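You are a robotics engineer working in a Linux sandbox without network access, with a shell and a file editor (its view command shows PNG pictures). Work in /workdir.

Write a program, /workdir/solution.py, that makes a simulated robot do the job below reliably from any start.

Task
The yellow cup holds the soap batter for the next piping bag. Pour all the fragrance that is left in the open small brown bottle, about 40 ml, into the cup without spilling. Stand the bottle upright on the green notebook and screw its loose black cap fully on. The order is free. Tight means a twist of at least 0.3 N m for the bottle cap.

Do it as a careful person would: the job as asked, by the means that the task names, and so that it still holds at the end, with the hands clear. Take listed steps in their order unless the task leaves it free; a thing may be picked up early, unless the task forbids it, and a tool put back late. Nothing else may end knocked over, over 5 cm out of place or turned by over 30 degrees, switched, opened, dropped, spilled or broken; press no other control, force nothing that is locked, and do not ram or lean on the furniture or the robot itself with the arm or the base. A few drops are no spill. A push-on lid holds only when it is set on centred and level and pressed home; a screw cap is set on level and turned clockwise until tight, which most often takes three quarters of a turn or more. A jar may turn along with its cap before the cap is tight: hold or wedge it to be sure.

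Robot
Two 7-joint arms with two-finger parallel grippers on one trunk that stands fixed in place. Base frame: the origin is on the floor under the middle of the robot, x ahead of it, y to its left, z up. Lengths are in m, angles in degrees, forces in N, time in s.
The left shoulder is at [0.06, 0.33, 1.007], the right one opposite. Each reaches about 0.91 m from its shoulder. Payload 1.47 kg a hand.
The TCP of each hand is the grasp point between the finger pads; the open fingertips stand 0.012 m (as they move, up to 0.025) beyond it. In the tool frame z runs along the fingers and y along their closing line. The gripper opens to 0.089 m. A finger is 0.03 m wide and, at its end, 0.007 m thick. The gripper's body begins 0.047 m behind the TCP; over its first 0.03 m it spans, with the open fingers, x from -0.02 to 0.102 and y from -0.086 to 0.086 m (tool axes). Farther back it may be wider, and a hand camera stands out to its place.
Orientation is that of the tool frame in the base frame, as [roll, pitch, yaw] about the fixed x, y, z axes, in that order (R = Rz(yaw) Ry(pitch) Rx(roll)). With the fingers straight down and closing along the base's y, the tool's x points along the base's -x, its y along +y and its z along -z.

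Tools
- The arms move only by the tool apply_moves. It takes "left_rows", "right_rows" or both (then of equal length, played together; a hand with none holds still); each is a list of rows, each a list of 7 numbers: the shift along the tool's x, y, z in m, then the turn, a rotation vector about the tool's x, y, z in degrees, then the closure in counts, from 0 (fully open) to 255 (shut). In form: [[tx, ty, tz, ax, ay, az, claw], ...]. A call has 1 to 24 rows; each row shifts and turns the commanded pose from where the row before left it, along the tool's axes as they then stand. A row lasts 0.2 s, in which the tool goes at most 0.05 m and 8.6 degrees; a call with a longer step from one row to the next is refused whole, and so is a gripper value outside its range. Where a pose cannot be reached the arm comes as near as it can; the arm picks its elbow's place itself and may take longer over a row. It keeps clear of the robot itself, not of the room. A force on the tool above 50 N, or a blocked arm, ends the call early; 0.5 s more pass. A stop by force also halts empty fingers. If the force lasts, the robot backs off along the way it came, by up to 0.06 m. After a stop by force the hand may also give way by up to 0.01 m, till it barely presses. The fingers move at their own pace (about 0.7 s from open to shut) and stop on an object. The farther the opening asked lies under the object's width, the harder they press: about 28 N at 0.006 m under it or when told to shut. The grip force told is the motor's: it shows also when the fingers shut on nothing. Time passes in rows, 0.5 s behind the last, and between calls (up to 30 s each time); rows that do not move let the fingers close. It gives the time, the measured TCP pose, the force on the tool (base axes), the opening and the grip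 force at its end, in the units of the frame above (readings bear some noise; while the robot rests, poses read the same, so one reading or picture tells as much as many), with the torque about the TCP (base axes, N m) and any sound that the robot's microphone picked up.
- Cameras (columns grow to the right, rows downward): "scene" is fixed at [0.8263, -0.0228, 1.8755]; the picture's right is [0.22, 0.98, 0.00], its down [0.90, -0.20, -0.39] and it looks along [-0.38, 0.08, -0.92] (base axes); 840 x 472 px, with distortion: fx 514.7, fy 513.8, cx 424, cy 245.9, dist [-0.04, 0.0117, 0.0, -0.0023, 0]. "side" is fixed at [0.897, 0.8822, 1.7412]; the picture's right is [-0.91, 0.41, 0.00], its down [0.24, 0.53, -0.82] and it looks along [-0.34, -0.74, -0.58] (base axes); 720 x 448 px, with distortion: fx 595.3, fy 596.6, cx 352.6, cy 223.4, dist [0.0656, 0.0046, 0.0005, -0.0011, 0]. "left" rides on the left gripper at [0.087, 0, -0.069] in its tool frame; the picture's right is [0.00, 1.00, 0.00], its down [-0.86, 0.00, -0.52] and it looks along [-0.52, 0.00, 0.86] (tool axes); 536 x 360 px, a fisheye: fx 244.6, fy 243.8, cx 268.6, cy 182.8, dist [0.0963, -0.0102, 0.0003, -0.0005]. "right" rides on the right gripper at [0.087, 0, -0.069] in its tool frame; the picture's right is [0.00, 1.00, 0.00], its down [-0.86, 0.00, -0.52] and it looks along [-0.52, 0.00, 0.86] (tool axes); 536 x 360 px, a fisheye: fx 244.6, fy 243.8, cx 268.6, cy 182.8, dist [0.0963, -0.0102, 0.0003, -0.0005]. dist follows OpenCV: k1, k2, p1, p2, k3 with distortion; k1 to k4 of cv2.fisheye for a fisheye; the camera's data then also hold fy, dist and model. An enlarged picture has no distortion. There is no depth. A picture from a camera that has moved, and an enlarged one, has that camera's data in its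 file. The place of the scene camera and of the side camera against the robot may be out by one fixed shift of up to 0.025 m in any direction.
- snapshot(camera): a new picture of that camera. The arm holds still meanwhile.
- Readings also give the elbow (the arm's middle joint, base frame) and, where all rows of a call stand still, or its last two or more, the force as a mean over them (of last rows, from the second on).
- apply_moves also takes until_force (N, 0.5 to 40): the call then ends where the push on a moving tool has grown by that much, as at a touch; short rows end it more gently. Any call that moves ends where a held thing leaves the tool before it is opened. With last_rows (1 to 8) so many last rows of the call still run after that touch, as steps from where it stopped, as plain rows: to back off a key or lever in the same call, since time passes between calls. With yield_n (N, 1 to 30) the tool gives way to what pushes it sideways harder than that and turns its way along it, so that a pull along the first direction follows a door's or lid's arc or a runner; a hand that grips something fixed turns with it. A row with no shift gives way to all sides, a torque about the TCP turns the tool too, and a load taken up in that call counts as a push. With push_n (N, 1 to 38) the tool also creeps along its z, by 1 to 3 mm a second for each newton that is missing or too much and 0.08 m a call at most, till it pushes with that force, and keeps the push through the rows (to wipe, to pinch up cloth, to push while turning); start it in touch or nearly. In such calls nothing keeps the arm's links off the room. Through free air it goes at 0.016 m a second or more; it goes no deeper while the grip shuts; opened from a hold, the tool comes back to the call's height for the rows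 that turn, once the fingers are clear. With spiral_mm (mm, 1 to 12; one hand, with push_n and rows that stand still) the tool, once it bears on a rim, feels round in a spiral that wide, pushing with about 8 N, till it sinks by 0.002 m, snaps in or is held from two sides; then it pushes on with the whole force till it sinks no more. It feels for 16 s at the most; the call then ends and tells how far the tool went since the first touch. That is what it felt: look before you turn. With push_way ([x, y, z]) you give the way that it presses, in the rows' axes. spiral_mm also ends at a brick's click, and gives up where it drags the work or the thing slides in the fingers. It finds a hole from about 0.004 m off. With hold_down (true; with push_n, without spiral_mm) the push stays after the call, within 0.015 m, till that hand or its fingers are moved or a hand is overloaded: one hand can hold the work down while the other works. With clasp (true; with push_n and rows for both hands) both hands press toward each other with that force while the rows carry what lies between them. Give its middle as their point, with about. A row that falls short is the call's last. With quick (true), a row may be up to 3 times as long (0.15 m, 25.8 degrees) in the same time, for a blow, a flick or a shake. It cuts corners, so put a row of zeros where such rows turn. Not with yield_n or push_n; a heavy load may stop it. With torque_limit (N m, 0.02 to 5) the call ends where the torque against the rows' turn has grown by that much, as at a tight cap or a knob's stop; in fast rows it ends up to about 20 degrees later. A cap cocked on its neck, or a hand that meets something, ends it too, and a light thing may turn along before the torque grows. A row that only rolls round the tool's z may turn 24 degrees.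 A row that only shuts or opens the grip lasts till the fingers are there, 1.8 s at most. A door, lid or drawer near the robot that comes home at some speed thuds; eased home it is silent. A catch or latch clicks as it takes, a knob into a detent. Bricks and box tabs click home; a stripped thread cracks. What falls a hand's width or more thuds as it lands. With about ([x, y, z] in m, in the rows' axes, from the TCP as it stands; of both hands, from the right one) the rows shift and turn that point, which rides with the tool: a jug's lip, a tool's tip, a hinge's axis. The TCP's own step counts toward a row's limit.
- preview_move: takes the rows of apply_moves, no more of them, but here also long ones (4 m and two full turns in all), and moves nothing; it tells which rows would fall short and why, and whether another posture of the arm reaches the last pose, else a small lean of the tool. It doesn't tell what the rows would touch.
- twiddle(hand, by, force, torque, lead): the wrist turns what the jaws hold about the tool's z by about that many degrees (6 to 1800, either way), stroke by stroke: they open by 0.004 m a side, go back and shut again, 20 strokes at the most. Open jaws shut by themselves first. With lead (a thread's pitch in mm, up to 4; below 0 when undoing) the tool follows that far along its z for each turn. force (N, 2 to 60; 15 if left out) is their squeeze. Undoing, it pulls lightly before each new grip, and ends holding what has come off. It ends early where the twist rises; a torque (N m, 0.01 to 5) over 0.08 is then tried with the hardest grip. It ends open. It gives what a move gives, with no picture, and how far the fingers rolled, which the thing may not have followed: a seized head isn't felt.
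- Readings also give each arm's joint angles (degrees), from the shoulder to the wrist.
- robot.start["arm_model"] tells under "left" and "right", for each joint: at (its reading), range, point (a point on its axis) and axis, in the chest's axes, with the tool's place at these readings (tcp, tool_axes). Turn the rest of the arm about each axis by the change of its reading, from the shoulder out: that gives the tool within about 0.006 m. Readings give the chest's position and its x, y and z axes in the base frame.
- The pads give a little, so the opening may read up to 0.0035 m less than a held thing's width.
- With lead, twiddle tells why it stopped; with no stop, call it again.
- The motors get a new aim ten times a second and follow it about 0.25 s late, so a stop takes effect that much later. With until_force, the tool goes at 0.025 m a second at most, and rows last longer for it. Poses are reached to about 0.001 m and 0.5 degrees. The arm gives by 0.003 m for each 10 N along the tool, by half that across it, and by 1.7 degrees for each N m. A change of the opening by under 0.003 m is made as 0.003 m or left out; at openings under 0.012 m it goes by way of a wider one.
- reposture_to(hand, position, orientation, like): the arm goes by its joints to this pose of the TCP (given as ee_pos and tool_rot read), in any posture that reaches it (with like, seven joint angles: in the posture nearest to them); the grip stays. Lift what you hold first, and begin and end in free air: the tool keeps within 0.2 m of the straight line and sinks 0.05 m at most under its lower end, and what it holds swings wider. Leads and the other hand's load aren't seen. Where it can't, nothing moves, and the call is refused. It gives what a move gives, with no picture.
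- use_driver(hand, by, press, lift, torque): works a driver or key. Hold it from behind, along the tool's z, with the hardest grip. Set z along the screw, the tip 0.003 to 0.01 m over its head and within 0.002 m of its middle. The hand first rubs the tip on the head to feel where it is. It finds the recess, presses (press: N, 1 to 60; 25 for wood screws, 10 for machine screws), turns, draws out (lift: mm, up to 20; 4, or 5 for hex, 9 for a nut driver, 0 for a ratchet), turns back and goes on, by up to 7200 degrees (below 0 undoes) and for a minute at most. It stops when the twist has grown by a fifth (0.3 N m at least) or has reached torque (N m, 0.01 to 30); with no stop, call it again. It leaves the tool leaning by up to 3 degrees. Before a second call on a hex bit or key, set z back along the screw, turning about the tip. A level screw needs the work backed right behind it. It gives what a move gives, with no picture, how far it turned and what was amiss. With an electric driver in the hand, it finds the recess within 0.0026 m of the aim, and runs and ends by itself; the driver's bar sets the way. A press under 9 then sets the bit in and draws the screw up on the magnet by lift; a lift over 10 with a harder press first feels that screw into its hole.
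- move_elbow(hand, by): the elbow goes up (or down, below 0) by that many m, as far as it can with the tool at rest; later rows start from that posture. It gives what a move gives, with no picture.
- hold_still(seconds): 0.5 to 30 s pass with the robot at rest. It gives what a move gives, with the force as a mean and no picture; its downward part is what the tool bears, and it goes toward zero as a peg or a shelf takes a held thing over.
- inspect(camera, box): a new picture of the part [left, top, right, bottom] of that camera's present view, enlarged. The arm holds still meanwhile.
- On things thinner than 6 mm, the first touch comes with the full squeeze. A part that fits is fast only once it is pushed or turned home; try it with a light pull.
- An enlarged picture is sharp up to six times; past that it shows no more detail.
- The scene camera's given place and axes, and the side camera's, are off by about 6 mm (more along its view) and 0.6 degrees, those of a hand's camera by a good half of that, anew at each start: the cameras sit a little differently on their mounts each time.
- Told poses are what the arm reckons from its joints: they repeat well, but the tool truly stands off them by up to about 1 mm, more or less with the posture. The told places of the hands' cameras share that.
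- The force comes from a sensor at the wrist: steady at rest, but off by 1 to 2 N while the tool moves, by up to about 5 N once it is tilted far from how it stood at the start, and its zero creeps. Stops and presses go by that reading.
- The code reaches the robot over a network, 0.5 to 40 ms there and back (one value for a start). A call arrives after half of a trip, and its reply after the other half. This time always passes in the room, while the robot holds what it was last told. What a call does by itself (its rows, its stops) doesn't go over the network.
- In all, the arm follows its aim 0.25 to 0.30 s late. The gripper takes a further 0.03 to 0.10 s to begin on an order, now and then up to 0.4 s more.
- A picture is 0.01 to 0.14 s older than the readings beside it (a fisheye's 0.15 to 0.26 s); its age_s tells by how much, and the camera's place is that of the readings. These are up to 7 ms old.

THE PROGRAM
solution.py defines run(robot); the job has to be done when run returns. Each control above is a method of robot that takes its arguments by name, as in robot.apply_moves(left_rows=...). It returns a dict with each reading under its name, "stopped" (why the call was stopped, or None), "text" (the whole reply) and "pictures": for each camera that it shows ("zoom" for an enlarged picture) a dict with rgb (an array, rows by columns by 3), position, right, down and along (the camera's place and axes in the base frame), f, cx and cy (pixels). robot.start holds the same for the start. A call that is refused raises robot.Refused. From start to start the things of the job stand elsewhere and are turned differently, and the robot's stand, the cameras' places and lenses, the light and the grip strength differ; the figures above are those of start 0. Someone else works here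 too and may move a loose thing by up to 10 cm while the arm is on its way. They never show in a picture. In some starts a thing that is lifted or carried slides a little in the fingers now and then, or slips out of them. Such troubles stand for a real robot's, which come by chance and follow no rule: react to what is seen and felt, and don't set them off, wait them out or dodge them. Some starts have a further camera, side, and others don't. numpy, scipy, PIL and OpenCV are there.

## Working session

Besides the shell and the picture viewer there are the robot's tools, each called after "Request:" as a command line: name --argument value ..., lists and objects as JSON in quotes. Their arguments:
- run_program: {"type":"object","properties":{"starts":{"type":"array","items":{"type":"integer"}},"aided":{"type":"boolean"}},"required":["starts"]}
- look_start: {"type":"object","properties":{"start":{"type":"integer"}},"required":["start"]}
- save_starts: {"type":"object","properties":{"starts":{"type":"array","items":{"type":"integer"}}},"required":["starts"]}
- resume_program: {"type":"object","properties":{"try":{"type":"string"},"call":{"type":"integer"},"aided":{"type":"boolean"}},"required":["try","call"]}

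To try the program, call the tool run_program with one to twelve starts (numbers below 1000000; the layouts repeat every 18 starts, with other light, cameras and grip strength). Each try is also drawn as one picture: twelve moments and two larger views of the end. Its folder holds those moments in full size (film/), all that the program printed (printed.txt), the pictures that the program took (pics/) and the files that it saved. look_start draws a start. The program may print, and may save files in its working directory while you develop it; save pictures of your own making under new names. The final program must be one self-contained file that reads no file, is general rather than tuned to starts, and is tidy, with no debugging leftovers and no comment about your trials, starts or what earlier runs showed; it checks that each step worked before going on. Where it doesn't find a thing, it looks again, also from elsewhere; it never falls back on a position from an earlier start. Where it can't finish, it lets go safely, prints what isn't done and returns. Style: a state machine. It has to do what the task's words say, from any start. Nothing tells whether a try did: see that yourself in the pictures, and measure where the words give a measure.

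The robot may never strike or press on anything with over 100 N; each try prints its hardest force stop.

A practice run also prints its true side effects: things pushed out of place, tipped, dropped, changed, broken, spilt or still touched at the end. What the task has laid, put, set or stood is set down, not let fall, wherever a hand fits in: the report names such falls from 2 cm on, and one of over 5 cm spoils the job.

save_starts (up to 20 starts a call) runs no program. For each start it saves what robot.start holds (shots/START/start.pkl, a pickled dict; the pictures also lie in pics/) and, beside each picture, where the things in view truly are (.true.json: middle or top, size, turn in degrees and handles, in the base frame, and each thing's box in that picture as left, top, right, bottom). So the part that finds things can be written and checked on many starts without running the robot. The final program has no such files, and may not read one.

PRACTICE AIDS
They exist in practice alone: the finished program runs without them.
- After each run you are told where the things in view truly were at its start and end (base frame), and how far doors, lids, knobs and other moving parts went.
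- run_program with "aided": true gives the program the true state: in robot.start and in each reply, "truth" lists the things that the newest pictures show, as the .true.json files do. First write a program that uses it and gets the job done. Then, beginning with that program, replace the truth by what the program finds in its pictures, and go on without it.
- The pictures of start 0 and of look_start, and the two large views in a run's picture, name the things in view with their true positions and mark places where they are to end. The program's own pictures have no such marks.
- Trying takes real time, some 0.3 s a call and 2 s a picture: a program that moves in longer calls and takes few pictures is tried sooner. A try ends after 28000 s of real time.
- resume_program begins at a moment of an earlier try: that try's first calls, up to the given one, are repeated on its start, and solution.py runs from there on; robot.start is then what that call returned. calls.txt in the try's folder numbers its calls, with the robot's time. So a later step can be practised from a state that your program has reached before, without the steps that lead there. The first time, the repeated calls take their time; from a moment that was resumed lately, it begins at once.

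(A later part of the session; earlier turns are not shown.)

```bash
cd /workdir; cat src/a_geometry.py src/b_vision.py
```

```text
"""Pour the fragrance into the yellow cup, screw the bottle's cap on and stand the bottle on the notebook.

The left hand takes the bottle from the side, pours, stands it on the notebook and holds it there while
the right hand screws the cap on from above. The job is a state machine (class Job); after a step that
finds it has not worked, the hands let go, the arms are parked and the things are looked for anew.
Lengths are in m, angles in degrees, and places in the base frame unless a name says "tool".
"""
from collections import namedtuple
from itertools import product

import cv2
import numpy as np
from scipy import ndimage
from scipy.sparse import coo_matrix
from scipy.sparse.csgraph import dijkstra
from scipy.spatial.transform import Rotation

# ---------------------------------------------------------------------------------------------- geometry

UP = np.array([0.0, 0.0, 1.0])
WORK = ((0.25, 0.95), (-0.6, 0.65))    # the span of x and of y in which things are looked for
Pose = namedtuple("Pose", "place axes")


class Setback(Exception):
    """A step did not work out; the text says what was seen or felt."""


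def unit(vectors):
    return vectors / np.maximum(np.linalg.norm(vectors, axis=-1, keepdims=True), 1e-12)


def turn(vector):
    """Rotation matrix of a rotation vector."""
    return Rotation.from_rotvec(np.asarray(vector, float), degrees=True).as_matrix()


def turn_between(first, second):
    """Rotation vector, in the axes of first, that takes first to second."""
    return Rotation.from_matrix(first.T @ second).as_rotvec(degrees=True)


def heading(yaw):
    return np.array([np.cos(np.radians(yaw)), np.sin(np.radians(yaw)), 0.0])


def bearing(vector):
    return float(np.degrees(np.arctan2(vector[1], vector[0])))


def wrapped(angle):
    return (angle + 180) % 360 - 180


def apart(first, second):
    """Distance seen from above."""
    return float(np.hypot(first[0] - second[0], first[1] - second[1]))


def from_segment(points, start, end):
    """Distance of the points from a segment, seen from above."""
    points, way = points[..., :2] - start[:2], (end - start)[:2]
    share = np.clip(points @ way / max(way @ way, 1e-9), 0, 1)
    return np.linalg.norm(points - share[..., None] * way, axis=-1)


def circle(middle, axis, radius):
    """Points all round a circle."""
    first = unit(np.cross(axis, np.eye(3)[np.argmin(np.abs(axis))]))
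    return middle + radius * Rotation.from_rotvec(np.outer(np.arange(0, 360, 10), axis), degrees=True).apply(first)


def lean(axis):
    """Angle of a unit vector from the vertical."""
    return float(np.degrees(np.arccos(np.clip(axis[2], -1, 1))))


def tool_axes(yaw, pitch):
    """Fingers pointing along yaw and down by pitch, camera on top (at pitch 90: on the side of yaw)."""
    return turn(yaw * UP) @ turn([0, pitch, 0]) @ np.array([[0.0, 0, 1], [0, -1, 0], [1, 0, 0]])


def shifted(pose, shift):
    return Pose(pose.place + shift, pose.axes)


def steps_along(poses, step, step_turn):
    """The poses after the first, with more put in so that no step is longer than given."""
    way = []
    for start, end in zip(poses, poses[1:]):
        shift, twist = end.place - start.place, turn_between(start.axes, end.axes)
        count = int(np.ceil(max(np.linalg.norm(shift) / step, np.linalg.norm(twist) / step_turn, 1e-6)))
        way += [Pose(start.place + shift * i / count, start.axes @ turn(twist * i / count))
                for i in range(1, count + 1)]
    return way


# ------------------------------------------------------------------------------------------------ vision

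def fingertip(width):
    """How far the fingertips stand beyond the TCP at this opening."""
    return np.sqrt(0.055 ** 2 - (width / 2 - 0.009) ** 2) - 0.030


def white_of(rgb):
    """The colour of the counter: that of the bright part of a picture, less its highlights."""
    some = rgb[::4, ::4].reshape(-1, 3)
    grey = some.mean(axis=1)
    low, high = np.percentile(grey, [72, 92])
    return np.maximum(np.median(some[(grey >= low) & (grey <= high)], axis=0), 1)


class View:
    """A picture with its camera; shift is the known error of the camera's told place."""

    def __init__(self, camera, picture, shift, white=None):
        self.camera, self.shift = camera, shift
        self.rgb = np.asarray(picture["rgb"], np.float32)
        self.eye = np.asarray(picture["position"], float) + shift
        self.axes = unit(np.array([picture["right"], picture["down"], picture["along"]], float))
        self.focal = np.array([picture["f"], picture.get("fy", picture["f"])])
        self.middle = np.array([picture["cx"], picture["cy"]])
        self.fisheye = picture.get("model") == "fisheye"
        self.dist = np.zeros(5) if picture.get("dist") is None else np.asarray(picture["dist"], float)
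        self.hidden = np.zeros(self.rgb.shape[:2], np.uint8)
        if self.fisheye:
            rows, columns = np.indices(self.hidden.shape)
            self.hidden[np.hypot(columns - self.middle[0], rows - self.middle[1]) > 1.18 * self.focal[0]] = 1
        # Colours as shares of the counter's white, which takes out brightness and colour cast.
        self.white = white_of(self.rgb) if white is None else white
        self.colour = cv2.GaussianBlur(self.rgb, (0, 0), 0.8) / self.white
        # Dark things show against what is bright, and also against what is green or blue.
        coolness = np.maximum(self.colour[..., 1:].max(axis=2) - self.colour[..., 0] - 0.02, 0)
        self.brightness = self.colour.max(axis=2) + np.minimum(2.5 * coolness, 0.4)
        self.unyellow = 0.7 + self.colour @ np.float32([-0.5, -0.5, 1])

    def project(self, points):
        local = (points - self.eye) @ self.axes.T
        if self.fisheye:
            angle = np.arctan2(np.linalg.norm(local[..., :2], axis=-1, keepdims=True), local[..., 2:])
            flat = unit(local[..., :2]) * angle * np.polyval([*self.dist[3::-1], 1], angle ** 2)
        else:
            k1, k2, p1, p2, k3 = self.dist
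            flat = np.clip(local[..., :2] / np.maximum(local[..., 2:], 1e-6), -1.5, 1.5)
            square = (flat ** 2).sum(axis=-1, keepdims=True)
            flat = (flat * np.polyval([k3, k2, k1, 1], square) + square * [p2, p1]
                    + 2 * flat * (flat @ [p2, p1])[..., None])
        return self.middle + self.focal * flat

    def onto_level(self, pixels, height):
        """Where the rays through these pixels meet a level plane."""
        undistort = cv2.fisheye.undistortPoints if self.fisheye else cv2.undistortPoints
        flat = undistort(((pixels - self.middle) / self.focal).reshape(-1, 1, 2), np.eye(3), self.dist)
        rays = np.c_[flat.reshape(-1, 2), np.ones(len(flat))] @ self.axes
        return self.eye + rays * (height - self.eye[2]) / np.minimum(rays[:, 2:], -1e-3)

    def along_sight(self, point, height):
        """The point at this height that is seen in the same direction as the given one."""
        return self.eye + (point - self.eye) * (height - self.eye[2]) / min(point[2] - self.eye[2], -1e-3)

    def sample(self, image, pixels, outside=0.0):
        grid = pixels.astype(np.float32)
        return cv2.remap(image, grid[..., 0], grid[..., 1], cv2.INTER_LINEAR, borderValue=(outside,) * 4)

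    def colour_at(self, points):
        return self.sample(self.colour, self.project(points).reshape(1, -1, 2)).reshape(points.shape)

    def box_round(self, point, times):
        """The part of the picture, so many times smaller than the whole, that has the point in its middle."""
        size = np.array(self.hidden.shape[::-1])
        corner = np.clip(self.project(point) - size / times / 2, 0, size - size / times)
        return np.r_[corner, corner + size / times].astype(int).tolist()

    def shows(self, points):
        if len(points) == 0:
            return np.zeros(0, bool)
        return self.sample(self.hidden, self.project(points)[None], outside=1)[0] == 0

    def hide_gripper(self, pose, width):
        """Mark what a gripper's fingers and palm cover in this picture."""
        tip, inner = fingertip(width), width / 2 - 0.0012
        boxes = [((-0.0175, 0.0175), (inner, inner + 0.014), (tip - 0.045, tip + 0.002)),
                 ((-0.021, 0.021), (inner + 0.004, inner + 0.036), (-0.06, tip - 0.038)),
                 ((-0.021, 0.021), (0.03, inner + 0.05), (-0.08, tip - 0.055)),
                 ((-0.03, 0.026), (0.0, 0.056), (-0.075, -0.045))]
        for box in boxes:
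            corners = np.array(np.meshgrid(*[np.linspace(*span, 4) for span in box])).reshape(3, -1).T
            for side in (1, -1):
                pixels = self.project(pose.place + corners * [1, side, 1] @ pose.axes.T)
                cv2.fillConvexPoly(self.hidden, cv2.convexHull(np.round(pixels).astype(np.int32)), 1)

    def hide_balls(self, balls):
        """Mark what these balls (rows of middle and radius) cover in this picture."""
        for ball, pixel in zip(balls, self.project(balls[:, :3])):
            depth = (ball[:3] - self.eye) @ self.axes[2]
            if depth > ball[3]:
                cv2.circle(self.hidden, np.round(pixel).astype(int).tolist(), int(ball[3] * self.focal[0] / depth), 1, -1)

    def edges(self, image, points, normals, reach):
        """Search along the normals of an outline for steps from low (inside) to high.

        Returns the steps' offsets in pixels, their weights (0 where there is none) and pixels per m.
        """
        pixels = self.project(points)
        way = (self.project(points + 1e-4 * normals) - pixels) / 1e-4
        offsets = np.arange(-np.ceil(reach) - 1.5, np.ceil(reach) + 2, 0.5)
        line = pixels[:, None] + unit(way)[:, None] * offsets[:, None]
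        values = self.sample(image, line)
        rise = (values[:, 4:] - values[:, :-4]) / (np.abs(values[:, :-4]) + 0.25)
        rise[self.sample(self.hidden, line[:, 2:-2], outside=1) > 0] = 0
        offsets, rows = offsets[2:-2], np.arange(len(points))
        near = np.argmax(rise[:, 1:-1] * np.exp(-0.3 * (offsets[1:-1] / reach) ** 2), axis=1) + 1
        slope = values[:, 4:] - values[:, :-4]
        for _ in range(2):
            near = np.clip(near + (slope[rows, near + 1] > slope[rows, near]), 1, len(offsets) - 2)
        before, peak, after = (slope[rows, near + i] for i in (-1, 0, 1))
        found = offsets[near] + 0.25 * (after - before) / np.maximum(2 * peak - before - after, 1e-6)
        weights = np.clip((rise[rows, near] - 0.06) / 0.12, 0, 1) * (peak >= np.maximum(before, after))
        return np.where(weights > 0, found, 0), weights, np.linalg.norm(way, axis=1)


def settle(equations, offsets, weights, prior, tolerance):
    """Robust least squares: the change that explains the offsets (pixels), each row of prior a (row, aim)."""
    change, trust = np.zeros(equations.shape[1]), weights
    for _ in range(4):
        rows = np.vstack([equations * trust[:, None], prior[0]])
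        change = np.linalg.lstsq(rows, np.r_[offsets * trust, prior[1]], rcond=None)[0]
        trust = weights / (1 + ((offsets - equations @ change) / tolerance) ** 2)
    return change


# Silhouette edges of one finger: start, end and outward side, in tool axes from the pad's tip.
FINGER_EDGES = np.array([[[0.012, 0, -0.0012], [-0.012, 0, -0.0012], [0, -1, 1]],
                         [[-0.0155, 0, -0.004], [-0.0155, 0, -0.034], [-1, -1, 0]],
                         [[0.015, 0.002, -0.0023], [0.015, 0.006, -0.0023], [1, 0, 1]],
                         [[0.015, 0.0067, -0.002], [0.015, 0.0067, -0.012], [1, 1, 0]],
                         [[0.015, 0.0076, -0.018], [0.015, 0.0076, -0.033], [1, 1, 0]]])


def mount_error(picture, pose, width):
    """Shift of a hand camera (tool axes) that puts the open fingers where it shows them, and the match."""
    edges = np.vstack([(FINGER_EDGES + np.outer([1, 1, 0], [0, width / 2, fingertip(width)])) * [1, side, 1]
                       for side in (1, -1)]) @ pose.axes.T
    start, end, outward = np.repeat(edges, 10, axis=0).transpose(1, 0, 2)
    points = pose.place + start + (end - start) * np.tile(np.linspace(0, 1, 10), len(edges))[:, None]
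    view, results = View(None, picture, 0.0), []
    told = view.eye
    for shift in np.vstack([np.zeros(3), 0.005 * np.eye(3), -0.005 * np.eye(3)]):
        for reach in (12, 8, 5, 3, 2):
            view.eye = told + pose.axes @ shift
            normals = unit(np.cross(end - start, points - view.eye))
            normals *= np.sign((normals * outward).sum(axis=1, keepdims=True))
            offsets, weights, scale = view.edges(view.brightness, points, normals, reach)
            shift = shift + settle(-normals @ pose.axes * scale[:, None], offsets, weights,
                                   (100 * np.eye(3), -100 * shift), reach / 3)
        results.append((shift, np.mean(weights / (1 + offsets ** 2))))
    return max(results, key=lambda result: result[1])


Find = namedtuple("Find", "foot axis match seen")


class Round:
    """A round thing, given by its profile: (radius, height) from the foot's rim to the top's.

    Below the height clear_from it mirrors the counter, so its outline counts only above that.
    """

    def __init__(self, name, tint, profile, clear_from):
        self.name, self.tint, self.clear_from = name, tint, clear_from
        self.profile = np.array(profile, float)
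        self.radius, self.height = self.profile.max(axis=0)
        along = unit(np.diff(np.vstack([[0, 0], self.profile, [0, self.height]]), axis=0))
        self.faces = np.c_[along[:, 1], -along[:, 0]]

    def outline(self, foot, axis, eye):
        """Points of the silhouette seen from eye, their outward normals and the length each stands for."""
        level = (eye - foot) @ axis
        toward = eye - foot - level * axis
        distance = max(np.linalg.norm(toward), 1e-6)
        angles, ones = np.radians(np.arange(2.5, 360, 5)), np.ones(72)
        found = []    # rows of: angle, radius, height, normal (out, up), extent (round, out, up)
        for (radius, height), below, above in zip(self.profile, self.faces, self.faces[1:]):
            if above[1] > below[1]:
                ray = np.c_[radius - distance * np.cos(angles), ones * (height - level)]
                first, second = ray @ below, ray @ above
                normal = unit(np.outer(np.abs(second), below) + np.outer(np.abs(first), above))
                rows = np.c_[angles, np.outer(ones, [radius, height]), normal, np.outer(ones, [radius / 11.5, 0, 0])]
                found.append(rows[first * second < 0])
        for start, end, face in zip(self.profile, self.profile[1:], self.faces[1:]):
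            count = int(np.ceil(np.linalg.norm(end - start) / 0.002))
            spots = start + np.outer((np.arange(count) + 0.5) / count, end - start)
            cosine = (spots[:, 0] + face[1] / face[0] * (spots[:, 1] - level)) / distance
            for side in (1, -1):
                rows = np.c_[side * np.arccos(np.clip(cosine, -1, 1)), spots,
                             np.tile([*face, 0, *(end - start) / count], (count, 1))]
< truncated 11 characters >     found.append(rows[np.abs(cosine) < 1])
        table = np.vstack(found)
        out = np.c_[np.cos(table[:, 0]), np.sin(table[:, 0]), np.zeros(len(table))]
        points, normals, extents = (out * table[:, [i]] + UP * table[:, [i + 1]] for i in (1, 3, 6))
        rays = unit(points - [distance, 0, level])
        lengths = np.linalg.norm(np.cross(extents + np.cross(UP, out) * table[:, [5]], rays), axis=1)
        probes = (points + 0.0006 * normals)[:, None] + rays[:, None] * np.linspace(-0.12, 0.12, 49)[:, None]
        bound = np.interp(probes[..., 2], self.profile[:, 1], self.profile[:, 0], left=-1, right=-1)
        keep = (np.hypot(probes[..., 0], probes[..., 1]) > bound).all(axis=1) & (points[:, 2] >= self.clear_from)
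        frame = np.array([unit(toward), np.cross(axis, unit(toward)), axis])
        return foot + points[keep] @ frame, normals[keep] @ frame, lengths[keep]

    def contrast(self, view):
        """The view as an image that is low on this thing and high round it."""
        return view.unyellow if self.tint == "yellow" else view.brightness

    def fit(self, views, foot, axis, freedom, slack):
        """Move the outline onto the edges in the views, from a place that is right to within slack.

        Each row of freedom is a shift and a turn that the thing may have made, by its likely size.
        """
        total = np.zeros(len(freedom))
        for share in (1, 0.7, 0.4, 0.2, 0, 0):
            pivot, parts, whole = foot + axis * self.height / 2, [], 0.0
            for view in views:
                points, normals, lengths = self.outline(foot, axis, view.eye)
                shown, whole = view.shows(points), whole + lengths.sum()
                if shown.any():
                    points, normals, lengths = points[shown], normals[shown], lengths[shown]
                    reach = np.clip(share * slack * view.focal[0] / np.linalg.norm(pivot - view.eye), 2, 25)
                    offsets, weights, scale = view.edges(self.contrast(view), points, normals, reach)
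                    motion = np.c_[normals, np.cross(points - pivot, normals)] @ freedom.T
                    parts.append(np.c_[offsets, weights, lengths, scale, motion * scale[:, None]])
            if not parts:
                return Find(foot, axis, 0.0, 0.0)
            table = np.vstack(parts)
            offsets, weights, lengths, scale = table[:, :4].T
            change = settle(table[:, 4:], offsets, weights * np.sqrt(lengths / 0.002),
                            (np.eye(len(total)), -total), max(0.8, reach / 3))
            total, motion = total + change, change @ freedom
            axis = turn(np.degrees(motion[3:])) @ axis
            foot = pivot + motion[:3] - axis * self.height / 2
        match = np.average(weights * (np.abs(offsets) < np.maximum(1.3, 0.0008 * scale)), weights=lengths)
        return Find(foot, axis, float(match), float(lengths.sum() / whole))

    def covers(self, view, foot, places, floor, margin):
        """Which of the places at the height floor this thing, standing at foot, covers in the view."""
        ends = view.onto_level(view.project(np.array([foot, foot + self.height * UP])), floor)
        return from_segment(places, *ends) < self.radius + margin

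    def in_sight(self, view, foot):
        return view.shows(self.outline(foot, UP, view.eye)[0]).all()

    def has_tint(self, view, find):
        """Whether the picture has this thing's colour just inside the outline of a find."""
        points, normals, lengths = self.outline(find.foot, find.axis, view.eye)
        shown = view.shows(points) & view.shows(points - 0.005 * normals)
        if self is CAPPED:
            shown &= (points - find.foot) @ find.axis < BODY[-1][1]
        if not shown.any():
            return False
        colours = view.colour_at(points - 0.005 * normals)[shown]
        if self.tint == "yellow":
            return np.average(is_yellow(colours), weights=lengths[shown]) > 0.35
        reddish = np.mean(colours[:, 0] > 1.12 * colours[:, 1:].mean(axis=1)) > 0.25
        return is_dark(np.median(colours, axis=0)) and reddish == (self.tint == "brown")

    def near(self, view, foot, slack=0.012):
        """The thing standing within slack of foot, or None."""
        freedom = np.eye(3, 6) * [[0.03], [0.03], [0.01 * self.height]]
        find = self.fit([view], foot, UP, freedom, slack)
        for angle in range(0, 360, 60):
            if 0.15 < find.match < 0.8:
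                other = self.fit([view], foot + 0.8 * slack * heading(angle), UP, freedom, slack / 2)
                find = max(find, other, key=lambda find: find.match * np.sqrt(find.seen))
        enough = 0.3 if self.tint == "yellow" else 0.45    # little else is yellow, but much is dark
        good = find.match > 0.55 and find.seen > enough and apart(find.foot, foot) < 3 * slack
        return find._replace(foot=np.r_[find.foot[:2], foot[2]]) if good and self.has_tint(view, find) else None

    def in_grip(self, views, pose, foot, axis):
        """The thing between the pads of the tool at pose, at foot or slid a little from there; or None.

        The first view is measured; the others tell apart places that look alike in it.
        """
        across, closing, along = pose.axes.T
        freedom = np.array([[*0.012 * across, 0, 0, 0], [*0.012 * along, 0, 0, 0], [*0.001 * closing, 0, 0, 0],
                            [0, 0, 0, *0.03 * closing]])
        farthest = 0.013 + self.height / 4
        slides = [axis * up + np.cross(closing, axis) * side
                  for up in (0, -0.006, 0.006, -0.012, -0.018, -0.024) for side in (0, 0.007, -0.007) if -up < farthest]
        finds = []
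        for slide in slides:
            find = self.fit(views, foot + slide, axis, freedom, 0.005)
            if find.match > 0.6 and find.seen > 0.2 and np.linalg.norm(find.foot - foot) < farthest:
                finds.append(find)
                if find.match > 0.85 and not slide.any():
                    break
        best = max(finds, key=lambda find: find.match * np.sqrt(find.seen), default=None)
        return self.fit(views[:1], best.foot, best.axis, freedom / 3, 0.002) if best and views[1:] else best

    def search(self, view, floor, possible):
        """The best find of the thing standing at the height floor, at a possible place, or None."""
        mask = (view.unyellow < 0.57 if self.tint == "yellow" else is_dark(view.colour)) & (view.hidden == 0)
        mask = cv2.morphologyEx(mask.astype(np.uint8), cv2.MORPH_CLOSE, np.ones((3, 3), np.uint8))
        finds = []
        for contour in cv2.findContours(mask, cv2.RETR_EXTERNAL, cv2.CHAIN_APPROX_NONE)[0]:
            moments = cv2.moments(contour)
            if moments["m00"] < 20:
                continue
            blob = cv2.drawContours(np.zeros_like(mask), [contour], 0, 1, cv2.FILLED)
            depth = cv2.distanceTransform(blob, cv2.DIST_L2, 5)
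            pixels = np.array([[moments["m10"] / moments["m00"], moments["m01"] / moments["m00"]],
                               cv2.minMaxLoc(depth)[3]])
            for middle in view.onto_level(pixels, floor + self.height / 2):
                size = depth.max() * np.linalg.norm(middle - view.eye) / view.focal[0]
                if possible(middle) and 0.45 < size / self.radius < 1.8:
                    finds.append(self.near(view, np.r_[middle[:2], floor], 0.015))
        finds = [find for find in finds if find and possible(find.foot)]
        return max(finds, key=lambda find: find.match * find.seen, default=None)


class HeldCap(Round):
    """The cap in the fingers. Seen from nearly level its top shines, so the top's near rim is an edge as well."""

    def outline(self, foot, axis, eye):
        if unit(eye - foot) @ axis > 0.6:
            return super().outline(foot, axis, eye)
        side = unit(np.cross(axis, eye - foot))
        angles = np.radians(np.arange(-60, 61, 5))[:, None]
        out = np.cross(side, axis) * np.cos(angles) + side * np.sin(angles)
        points = foot + self.height * axis + self.profile[-1, 0] * out
        rim = points, unit(np.cross(np.cross(axis, out), points - eye)), np.full(len(points), self.radius / 11.5)
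        return tuple(map(np.concatenate, zip(super().outline(foot, axis, eye), rim)))


class LooseCap(Round):
    """The cap as it may lie after a fall. Its axis points from its opening to its top."""

    def contrast(self, view):
        return np.maximum(view.brightness, 0.3)    # its inside is darker still than its rim

    def middle_height(self, axis):
        return self.radius * np.hypot(*axis[:2]) + self.height / 2 * abs(axis[2])

    def middle(self, find):
        return find.foot + self.middle_height(find.axis) * UP

    def spots(self, view, floor):
        """Places with a dark patch of the cap's size and a bright ring round it, the clearest first."""
        points = np.stack(np.meshgrid(*[np.arange(*span, 0.003) for span in WORK], floor + 0.014), axis=-1)[:, :, 0]
        pixels = view.project(points)
        dark = is_dark(view.sample(view.colour, pixels)) & (view.sample(view.hidden, pixels, outside=1) == 0)
        radii = 0.003 * np.hypot(*np.mgrid[-10:11, -10:11])
        patch, ring = (cv2.filter2D(dark.astype(np.float32), -1, shape / shape.sum())
                       for shape in (radii < 0.008, np.abs(radii - 0.025) < 0.003))
        score = ndimage.gaussian_filter(patch * (1 - ring), 1)
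        peaks = (score == ndimage.maximum_filter(score, 11)) & (score > 0.45)
        return points[peaks][np.argsort(-score[peaks])]

    def lying(self, views, middle, rests, likely):
        """The cap about that middle, in any of the rests (floor and axis); None if it is not there.

        The last view is measured; the others tell apart attitudes that look alike in it. Where it shows
        neither face well, the axis gets the sense of likely. The find's foot is the floor under the middle.
        """
        *others, view = views
        best, most = None, 0.6
        for floor, axis in rests:
            find = self.resting(view, middle, axis, floor, swivel=0.4)
            matches = [self.resting(other, self.middle(find), find.axis, floor).match for other in others]
            score = np.mean([find.match, *matches]) + 0.04 * (axis[2] == 1)    # in doubt, it lies flat
            if score > most and find.seen > 0.5 and is_dark(view.colour_at(self.middle(find))):
                best, most = find, score
        if best is None:
            return None
        facing = best.axis @ unit(view.eye - self.middle(best))
        axis = np.copysign(1, facing if abs(facing) > 0.25 else best.axis @ likely) * best.axis
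        if abs(facing) > 0.25 and self.is_opening(view, self.middle(best) + axis * self.height / 2, axis):
            axis = -axis
        return best._replace(axis=axis)

    def resting(self, view, middle, axis, floor, swivel=0.01):
        """A fit on the floor, from about that middle, that may swivel the cap by about so many radians."""
        across = unit(np.cross(view.axes[:2], middle - view.eye))
        freedom = np.block([[0.02 * across, np.zeros((2, 3))], [np.zeros(3), swivel * UP]])
        middle = view.along_sight(middle, floor + self.middle_height(axis))
        for slack in (0.008, 0.003):
            find = self.fit([view], middle - axis * self.height / 2, axis, freedom, slack)
            axis = np.r_[find.axis[:2], axis[2]]
            middle = view.along_sight(find.foot + axis * self.height / 2, floor + self.middle_height(axis))
        return find._replace(foot=np.r_[middle[:2], floor], axis=axis)

    def is_opening(self, view, middle, axis):
        """Whether that face is darker within than along its rim."""
        within, rim = (view.colour_at(circle(middle, axis, radius)).mean(axis=1) for radius in (0.008, 0.0128))
        return np.percentile(within, 25) < 0.04 + 0.35 * np.median(rim)


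def is_dark(colour):
    red, green, blue = np.moveaxis(colour, -1, 0)
    return (colour.max(axis=-1) < 0.55) & (blue - red < 0.08) & (green - red < 0.05) & (green - blue < 0.1)


def is_yellow(colour):
    red, green, blue = np.moveaxis(colour, -1, 0)
    return (blue < 0.55 * green) & (green > 0.2) & (green > 0.68 * red) & (green < 1.05 * red)


def is_green(colour):
    red, green, blue = np.moveaxis(colour, -1, 0)
    return (green > 1.2 * red + 0.02) & (green > 1.15 * blue + 0.02)


BODY = [(0.0238, 0), (0.0238, 0.074), (0.0199, 0.083), (0.0107, 0.0948)]
BOTTLE = Round("bottle", "brown", BODY + [(0.0107, 0.111)], 0.05)
CAPPED = Round("bottle", "brown", BODY + [(0.0107, 0.0988), (0.0144, 0.099), (0.0144, 0.114)], 0.05)
CAP = LooseCap("cap", "black", [(0.0144, 0), (0.0144, 0.015)], -0.001)
HELD_CAP = HeldCap("cap", "black", [(0.0143, 0), (0.0143, 0.0146), (0.0134, 0.0156)], -0.001)
CUP = Round("cup", "yellow", [(0.033, 0), (0.0388, 0.118)], 0.03)
NOTEBOOK_SIZE, NOTEBOOK_HEIGHT = (0.155, 0.21), 0.013
Notebook = namedtuple("Notebook", "middle corners")


def shows_cup(view, foot):
    """Whether the view has the cup's wall or its batter, not the counter, all over where its opening should be."""
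    ring = circle(foot + CUP.height * UP, UP, 0.8 * CUP.radius)
    shown = view.shows(ring)
    red, _, blue = view.colour_at(ring)[shown].T
    return shown.sum() > 8 and np.mean(blue < 0.8 * red) > 0.85


def shows_cap_on(view, foot):
    """Whether the view has the cap's plain grey top, not brown glass and a hole, where the bottle ends."""
    disc = np.vstack([circle(foot + (CAPPED.height + 0.002) * UP, UP, radius) for radius in (0.003, 0.006, 0.009)])
    colours = view.colour_at(disc)
    red, green, _ = colours.T
    return np.mean(is_dark(colours) & (red < 1.15 * green + 0.01) & (green > 0.08)) > 0.8


def shows_drips(first, second, mouth):
    """Whether two views from one place differ, by more than their grain, in the air under the mouth."""
    change = np.abs(second.colour - first.colour).mean(axis=2)
    across = unit(np.cross(mouth - second.eye, UP))
    aside, down = np.mgrid[-0.014:0.014:40j, 0:0.06:120j][..., None]
    change = second.sample(cv2.GaussianBlur(change, (0, 0), 1), second.project(mouth + aside * across - down * UP))
    return change.max() > 0.05 + 4 * np.median(change)


def find_notebook(view, floor):
    """The green rectangle of the notebook's size, or None."""
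    mask = (is_green(view.colour) & (view.hidden == 0)).astype(np.uint8)
    mask = cv2.morphologyEx(mask, cv2.MORPH_OPEN, np.ones((3, 3), np.uint8))
    for contour in cv2.findContours(mask, cv2.RETR_EXTERNAL, cv2.CHAIN_APPROX_NONE)[0]:
        if len(contour) > 40:
            rim = view.onto_level(contour[:, 0].astype(float), floor + NOTEBOOK_HEIGHT)[:, :2].astype(np.float32)
            box = cv2.minAreaRect(rim)
            if np.allclose(sorted(box[1]), NOTEBOOK_SIZE, rtol=0.15):
                return Notebook(np.array([*box[0], floor + NOTEBOOK_HEIGHT]), cv2.boxPoints(box))
    return None
```

```bash
cd /workdir; cat src/c_arm.py src/d_bench.py
```

```text
# -------------------------------------------------------------------------------------------------- arms

SIDE_POSTURE = [25, 10, 12, 115, -88, 55, 115]     # fingers near level, wrist high above the hand
DOWN_POSTURE = [38, 20, -8, 80, 3, 80, 25]         # fingers down, camera away from the robot
HAND_BALLS = np.array([[0, 0, -0.247, 0.04], [0, 0, -0.19, 0.04], [0, 0, -0.14, 0.04],
                       [0, 0.025, -0.10, 0.032], [0, -0.025, -0.10, 0.032],
                       [0, 0.03, -0.068, 0.024], [0, -0.03, -0.068, 0.024],
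                       [0.093, 0, -0.08, 0.022], [0.06, 0, -0.10, 0.015],
                       [-0.046, 0, -0.095, 0.019], [-0.046, 0, -0.115, 0.019]])
FINGER_BALLS = np.array([[0, 0.028, -0.08, 0.017], [0, 0.016, -0.052, 0.018], [0.007, 0.004, -0.03, 0.011],
                         [-0.007, 0.004, -0.03, 0.011], [0.007, 0.003, -0.01, 0.01], [-0.007, 0.003, -0.01, 0.01]])
OPEN = 0.089
Load = namedtuple("Load", "thing foot axis")    # what a hand holds, in its tool frame


def hand_balls(pose, width):
    """Balls (rows of middle and radius) that together enclose a hand."""
    finger = FINGER_BALLS + [0, width / 2, fingertip(width), 0]
    balls = np.vstack([HAND_BALLS, finger, finger * [1, -1, 1, 1]])
    return np.c_[pose.place + balls[:, :3] @ pose.axes.T, balls[:, 3]]


def gap_between(balls, others):
    distances = np.linalg.norm(balls[:, None, :3] - others[:, :3], axis=2)
    return np.min(distances - balls[:, 3:] - others[:, 3])


class Link:
    """The robot, with its latest readings."""

    def __init__(self, robot):
        self.robot, self.readings = robot, robot.start

    def call(self, name, **arguments):
        try:
            reply = getattr(self.robot, name)(**arguments)
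        except self.robot.Refused as refusal:
            raise Setback(f"{name} was refused: {refusal}") from refusal
        if "left_ee_pos" in reply:
            self.readings = reply
        return reply

    def picture(self, camera):
        return self.call("snapshot", camera=camera)["pictures"][camera]


class Chain:
    """An arm's joints, to foresee which postures a way leads through."""

    def __init__(self, start, hand):
        model = start["arm_model"][hand]
        chest, chest_axes = np.array(start["chest position"]), np.array(start["chest axes"]).T
        self.rest = np.array(model["at"], float)
        self.limits = np.array(model["range"], float) + [14, -14]
        self.points = np.array(model["point"]) @ chest_axes.T + chest
        self.axes = unit(np.array(model["axis"]) @ chest_axes.T)
        self.tool = Pose(chest_axes @ model["tcp"] + chest, chest_axes @ np.array(model["tool_axes"]).T)
        self.cross = np.array([np.cross(np.eye(3), axis) for axis in self.axes])

    def forward(self, joints):
        """The tool's pose, and a point on each joint's axis with that axis."""
        angles = np.radians(joints - self.rest)[:, None, None]
        turns = np.eye(3) + np.sin(angles) * self.cross + (1 - np.cos(angles)) * (self.cross @ self.cross)
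        rotation, shift, points, axes = np.eye(3), np.zeros(3), np.empty((7, 3)), np.empty((7, 3))
        for i in range(7):
            points[i], axes[i] = rotation @ self.points[i] + shift, rotation @ self.axes[i]
            rotation = rotation @ turns[i]
            shift = points[i] - rotation @ self.points[i]
        return Pose(rotation @ self.tool.place + shift, rotation @ self.tool.axes), points, axes

    def solve(self, pose, joints, rounds=40):
        """The posture near joints that reaches pose well within the joints' ranges, or None."""
        joints = np.array(joints, float)
        for _ in range(rounds):
            now, points, axes = self.forward(joints)
            miss = np.r_[pose.place - now.place, 0.3 * now.axes @ np.radians(turn_between(now.axes, pose.axes))]
            if np.linalg.norm(miss) < 1e-3:
                return joints if np.all((joints > self.limits[:, 0]) & (joints < self.limits[:, 1])) else None
            jacobian = np.vstack([np.cross(axes, now.place - points).T, 0.3 * axes.T])
            change = np.degrees(jacobian.T @ np.linalg.solve(jacobian @ jacobian.T + 1e-4 * np.eye(6), miss))
            joints = joints + change * min(1, 20 / np.abs(change).max())
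        return None

    def balls(self, joints, width):
        """Balls that together enclose arm and hand."""
        pose, points, axes = self.forward(joints)
        shoulder, elbow, wrist = points[[0, 3, 4]]
        links = [[*start + (end - start) * share, 0.06]
                 for start, end in ((shoulder, elbow), (elbow, wrist)) for share in (0, 0.25, 0.5, 0.75)]
        links += [[*wrist + axes[5] * reach, 0.05] for reach in (-0.05, 0, 0.05)]
        return np.vstack([links, hand_balls(pose, width)])


class Arm:
    """One arm with its gripper and its camera."""

    def __init__(self, link, hand):
        self.link, self.hand, self.side = link, hand, 1 if hand == "left" else -1
        self.chain = Chain(link.readings, hand)
        self.aim, self.claw, self.load = self.pose, 0, None
        self.mount, self.mount_match = np.zeros(3), 0.0

    def reading(self, name):
        return np.array(self.link.readings[f"{self.hand}_{name}"], float)

    @property
    def pose(self):
        return Pose(self.reading("ee_pos"), Rotation.from_euler("xyz", self.reading("tool_rot"), degrees=True).as_matrix())

    @property
    def joints(self):
        return self.reading("joint angles")

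    @property
    def width(self):
        return float(self.reading("gripper_width"))

    @property
    def yaw(self):
        return bearing(np.cross(UP, self.aim.axes[:, 1]))

    @property
    def pitch(self):
        return float(np.degrees(np.arctan2(-self.aim.axes[2, 2], self.aim.axes[2, 0])))

    def reach(self, places):
        """Distance of the places from the shoulder, seen from above."""
        return np.linalg.norm(places[..., :2] - self.chain.points[0, :2], axis=-1)

    def outward(self, place):
        """Bearing of the place from the shoulder."""
        return bearing(place - self.chain.points[0])

    def swung(self, pose, angle):
        """The pose turned about the vertical through the shoulder."""
        shoulder, rotation = self.chain.points[0], turn(angle * UP)
        return Pose(shoulder + rotation @ (pose.place - shoulder), rotation @ pose.axes)

    def play(self, poses, step, step_turn, **options):
        """Lead the tool through the poses; returns why it was stopped, or None."""
        way = steps_along([self.aim, *poses], step, step_turn)
        for first in range(0, len(way), 24):
            rows, aim = [], self.aim
            for pose in way[first:first + 24]:
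                shift, twist = aim.axes.T @ (pose.place - aim.place), turn_between(aim.axes, pose.axes)
                rows.append([*shift.tolist(), *twist.tolist(), self.claw])
                aim = pose
            stopped = self.link.call("apply_moves", **{self.hand + "_rows": rows}, **options)["stopped"]
            self.aim = self.pose if stopped else aim
            if stopped:
                return stopped
        return None

    def move(self, *poses, step=0.03, step_turn=7):
        """Go through the poses and make sure of the arrival."""
        stopped = self.play(poses, step, step_turn)
        if stopped:
            raise Setback(stopped)
        self.check_arrival(poses[-1])

    def check_arrival(self, goal):
        pose = self.pose
        if np.linalg.norm(pose.place - goal.place) > 0.008 or np.linalg.norm(turn_between(pose.axes, goal.axes)) > 4:
            self.aim = pose
            raise Setback(f"the {self.hand} hand fell short of its pose")

    def move_exactly(self, goal, step=0.01):
        """Go to the pose, then take out what the readings show to be left over."""
        self.move(goal, step=step)
        self.rest()
        pose = self.pose
        if np.linalg.norm(pose.place - goal.place) > 0.0007 or np.linalg.norm(turn_between(pose.axes, goal.axes)) > 0.5:
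            self.aim = pose
            self.move(goal)

    def swing(self, goal, joints):
        """Go by the joints, through free air, to the pose in that posture."""
        angles = Rotation.from_matrix(goal.axes).as_euler("xyz", degrees=True)
        stopped = self.link.call("reposture_to", hand=self.hand, position=goal.place.tolist(),
                                 orientation=angles.tolist(), like=joints.tolist())["stopped"]
        self.aim = self.pose if stopped else goal
        if stopped:
            raise Setback(stopped)
        self.check_arrival(goal)

    def feel_down(self, depth):
        """Go down until something is touched, by depth at most; tells whether it was."""
        stopped = self.play([shifted(self.aim, -depth * UP)], 0.002, 7, until_force=3)
        if stopped and "left the tool" in stopped:
            raise Setback(stopped)
        return bool(stopped)

    def open(self, width):
        self.load = None
        self.set_claw(max(0, round((OPEN - width) / OPEN * 255)))

    def set_claw(self, claw):
        self.claw = claw
        if self.link.call("apply_moves", **{self.hand + "_rows": [[0, 0, 0, 0, 0, 0, claw]]})["stopped"]:
            self.aim = self.pose

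    def pinch(self, thing):
        """Shut the fingers, and make sure that they have met the thing."""
        self.set_claw(255)
        if not self.spans(thing):
            raise Setback(f"the {self.hand} fingers shut to {self.width:.3f} m, not on the {thing.name}")

    def grasp(self, thing, foot):
        """Take the thing that stands at foot between the fingers as the load."""
        self.pinch(thing)
        pose = self.pose
        self.load = Load(thing, pose.axes.T @ (foot - pose.place) * [1, 0, 1], pose.axes.T @ UP)

    def spans(self, thing):
        return -0.005 < self.width - 2 * thing.radius < 0.003

    def has_hold(self):
        return self.load is not None and self.spans(self.load.thing)

    def held(self):
        """Foot and axis of the load in the base frame."""
        pose = self.pose
        return pose.place + pose.axes @ self.load.foot, pose.axes @ self.load.axis

    def load_balls(self):
        """Balls that together enclose the load."""
        thing, (foot, axis) = self.load.thing, self.held()
        heights = np.linspace(0.1, 0.9, 5) * thing.height
        return np.c_[foot + np.outer(heights, axis), np.interp(heights, *thing.profile.T[::-1]) + 0.002]

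    def carrying(self, foot, yaw):
        """The pose in which the load stands upright at foot."""
        axes = tool_axes(yaw, np.degrees(np.arctan2(-self.load.axis[2], self.load.axis[0])))
        return Pose(foot - axes @ self.load.foot, axes)

    def rest(self, seconds=0.5):
        self.link.call("hold_still", seconds=seconds)

    def relax(self):
        """Take the pose in which the free hand comes to rest as its aim, after a call that has led it by feel."""
        self.rest()
        self.aim = self.pose

    def mean(self, name, count):
        """Mean of a reading over so many short rests."""
        values = []
        for _ in range(count):
            self.rest()
            values.append(self.reading(name))
        return np.mean(values, axis=0)

    def look(self, picture=None):
        """The hand camera's view; its mount is checked against the fingers while they are open."""
        if picture is None:
            self.rest()
            picture = self.link.picture(self.hand)
        pose = self.pose
        if self.width > 0.07 and self.mount_match < 0.9:
            mount, match = mount_error(picture, pose, self.width)
            if match > max(self.mount_match, 0.5):
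                self.mount, self.mount_match = mount, match
        view = View(self.hand, picture, pose.axes @ self.mount)
        view.hide_gripper(pose, self.width)
        return view


# ------------------------------------------------------------------------------------------- the counter

USUAL_COUNTER = 0.9    # height from which the counter's own is measured
CELL = 0.01
CELLS = np.stack(np.meshgrid(*[np.arange(*span, CELL) for span in WORK], indexing="ij"), axis=-1)
BESIDE_CUP = 0.105     # distance at which the bottle passes the cup


def within_work(place):
    return bool(np.all((place[:2] > CELLS[0, 0]) & (place[:2] < CELLS[-1, -1])))


def cell_of(place):
    index = np.round((np.asarray(place)[..., :2] - CELLS[0, 0]) / CELL).astype(int)
    return tuple(np.moveaxis(np.clip(index, 0, np.array(CELLS.shape[:2]) - 1), -1, 0))


class Bench:
    """What is known of the counter and of the things on it."""

    def __init__(self):
        self.height = USUAL_COUNTER
        self.feet = {}    # by name, of the round things that stand on the counter
        self.notebook = self.edge = None
        self.charted = self.bare = np.zeros(CELLS.shape[:2], bool)

    def beyond_notebook(self, points):
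        """How far the points lie beyond each of the notebook's sides, and the sides' outward directions."""
        corners = self.notebook.corners
        outward = (corners + np.roll(corners, 1, axis=0)) / 2 - self.notebook.middle[:2]
        along = (points[..., :2] - self.notebook.middle[:2]) @ unit(outward).T
        return along - np.linalg.norm(outward, axis=1), unit(outward)

    def on_notebook(self, points, margin=0.0):
        """Which points lie over the notebook, grown by margin."""
        return self.beyond_notebook(points)[0].max(axis=-1) < margin

    def ground(self, points, margin=0.0):
        """Height of the counter, or of the notebook, under the points."""
        if self.notebook is None:
            return self.height
        return self.height + NOTEBOOK_HEIGHT * self.on_notebook(points, margin)

    def rests(self, place):
        """Floor and axis of each way in which the cap may lie there: flat, on its side or propped on the notebook."""
        floors = {float(self.ground(place, margin)) for margin in (-0.025, 0.025)}
        rests = list(product(floors, [UP, *map(heading, range(0, 180, 30))]))
        if len(floors) > 1:
            beyond, outward = self.beyond_notebook(place)
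            rests += [(self.height, unit(np.r_[0.55 * side, 1])) for side in outward[beyond > -0.025]]
        return rests

    def level(self, points):
        """At which points a thing would stand wholly on the notebook or wholly beside it."""
        return self.on_notebook(points, -0.03) | ~self.on_notebook(points, 0.035)

    def standing(self, place):
        return np.array([place[0], place[1], self.ground(place)])

    def chart(self, views):
        """Note where the counter is bare, each place by the first view that shows it."""
        self.charted, bare = np.zeros((2, *CELLS.shape[:2]), bool)
        points = np.dstack([CELLS, np.full(bare.shape, self.height)])
        for view in views:
            pixels = view.project(points)
            colour = view.sample(view.colour, pixels)
            white = (colour.min(axis=2) > 0.62) & (np.ptp(colour, axis=2) < 0.12)
            for thing in (BOTTLE, CUP, CAP):
                if thing.name in self.feet:
                    white |= thing.covers(view, self.feet[thing.name], CELLS, self.height, 0.02)
            fresh = (view.sample(view.hidden, pixels, outside=1) == 0) & ~self.charted
            bare[fresh], self.charted[fresh] = white[fresh], True
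        patches, _ = ndimage.label(~bare)
        specks = np.bincount(patches.ravel())[patches] < 10
        self.bare = ndimage.binary_opening(bare | specks, np.ones((3, 3)))
        # The front edge is where the bare places begin; what is white before it is the floor or the robot.
        self.edge = CELLS[np.argmax(self.bare.sum(axis=1) > 0.55 * self.charted.sum(axis=1) + 10), 0, 0]
        self.bare[CELLS[..., 0] < self.edge] = False

    def charted_round(self, foot):
        return self.charted[np.linalg.norm(CELLS - foot[:2], axis=2) < BESIDE_CUP + 0.04].mean() > 0.97

    def room(self):
        """For each cell, its distance from the counter's edge and from whatever is in a low bottle's way."""
        free = self.bare | self.on_notebook(CELLS, 0.02)
        room = CELL * (cv2.distanceTransform(free.astype(np.uint8), cv2.DIST_L2, 5) - 0.5)
        room = np.minimum(room, CELLS[..., 0] - self.edge - 0.025)
        for name, radius in (("cap", 0.02), ("bottle", 0.07), ("cup", BESIDE_CUP - 0.04)):
            if name in self.feet:
                room = np.minimum(room, np.linalg.norm(CELLS - self.feet[name][:2], axis=2) - radius)
        return room

    def clearance(self, balls, feet):
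        """Least distance of the balls from the standing things at feet, and from what lies flat."""
        middles, radii = balls[:, :3], balls[:, 3]
        tall, flat = 1.0, np.min(middles[:, 2] - radii - self.ground(middles, 0.02))
        for thing in (CAPPED, CUP, CAP):
            if thing.name in feet:
                offset = middles - feet[thing.name]
                outside = np.maximum([np.hypot(*offset[:, :2].T) - thing.radius, offset[:, 2] - thing.height], 0)
                gap = np.min(np.hypot(*outside) - radii)
                tall, flat = (tall, min(flat, gap)) if thing is CAP else (min(tall, gap), flat)
        return tall, flat


class Routes:
    """The shortest ways for a bottle carried low from one place, clear of things and of the edge."""

    def __init__(self, bench, start):
        self.start, self.room = start[:2], bench.room()
        cup = bench.feet["cup"]
        # The hand follows behind the bottle, so the bottle cannot pass on the far side of the cup.
        shade = from_segment(CELLS, cup, cup + 0.4 * heading(35)) < 0.04
        self.cost = 1 + 1500 * np.maximum(0.04 - self.room, 0) + 50 * shade + 3 * ~bench.level(CELLS)
        index = np.arange(self.cost.size).reshape(self.cost.shape)
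        pairs = [(index[1:], index[:-1], 1), (index[:, 1:], index[:, :-1], 1),
                 (index[1:, 1:], index[:-1, :-1], 2 ** 0.5), (index[1:, :-1], index[:-1, 1:], 2 ** 0.5)]
        first, second = (np.concatenate([pair[i].ravel() for pair in pairs]) for i in (0, 1))
        lengths = np.concatenate([np.full(pair[0].size, pair[2] * CELL) for pair in pairs])
        graph = coo_matrix((lengths * (self.cost.flat[first] + self.cost.flat[second]) / 2, (first, second)),
                           shape=(index.size, index.size))
        total, self.before = dijkstra(graph, False, index[cell_of(start)], return_predecessors=True)
        self.total = total.reshape(index.shape)

    def to(self, goal):
        """Points of the way to goal, about one cell apart."""
        trail = [np.ravel_multi_index(cell_of(goal), self.total.shape)]
        while self.before[trail[-1]] >= 0:
            trail.append(self.before[trail[-1]])
        points = np.vstack([self.start, CELLS.reshape(-1, 2)[trail[-2:0:-1]], goal[:2]])
        for _ in range(4):
            points[1:-1] = (points[:-2] + 2 * points[1:-1] + points[2:]) / 4
        return points
```

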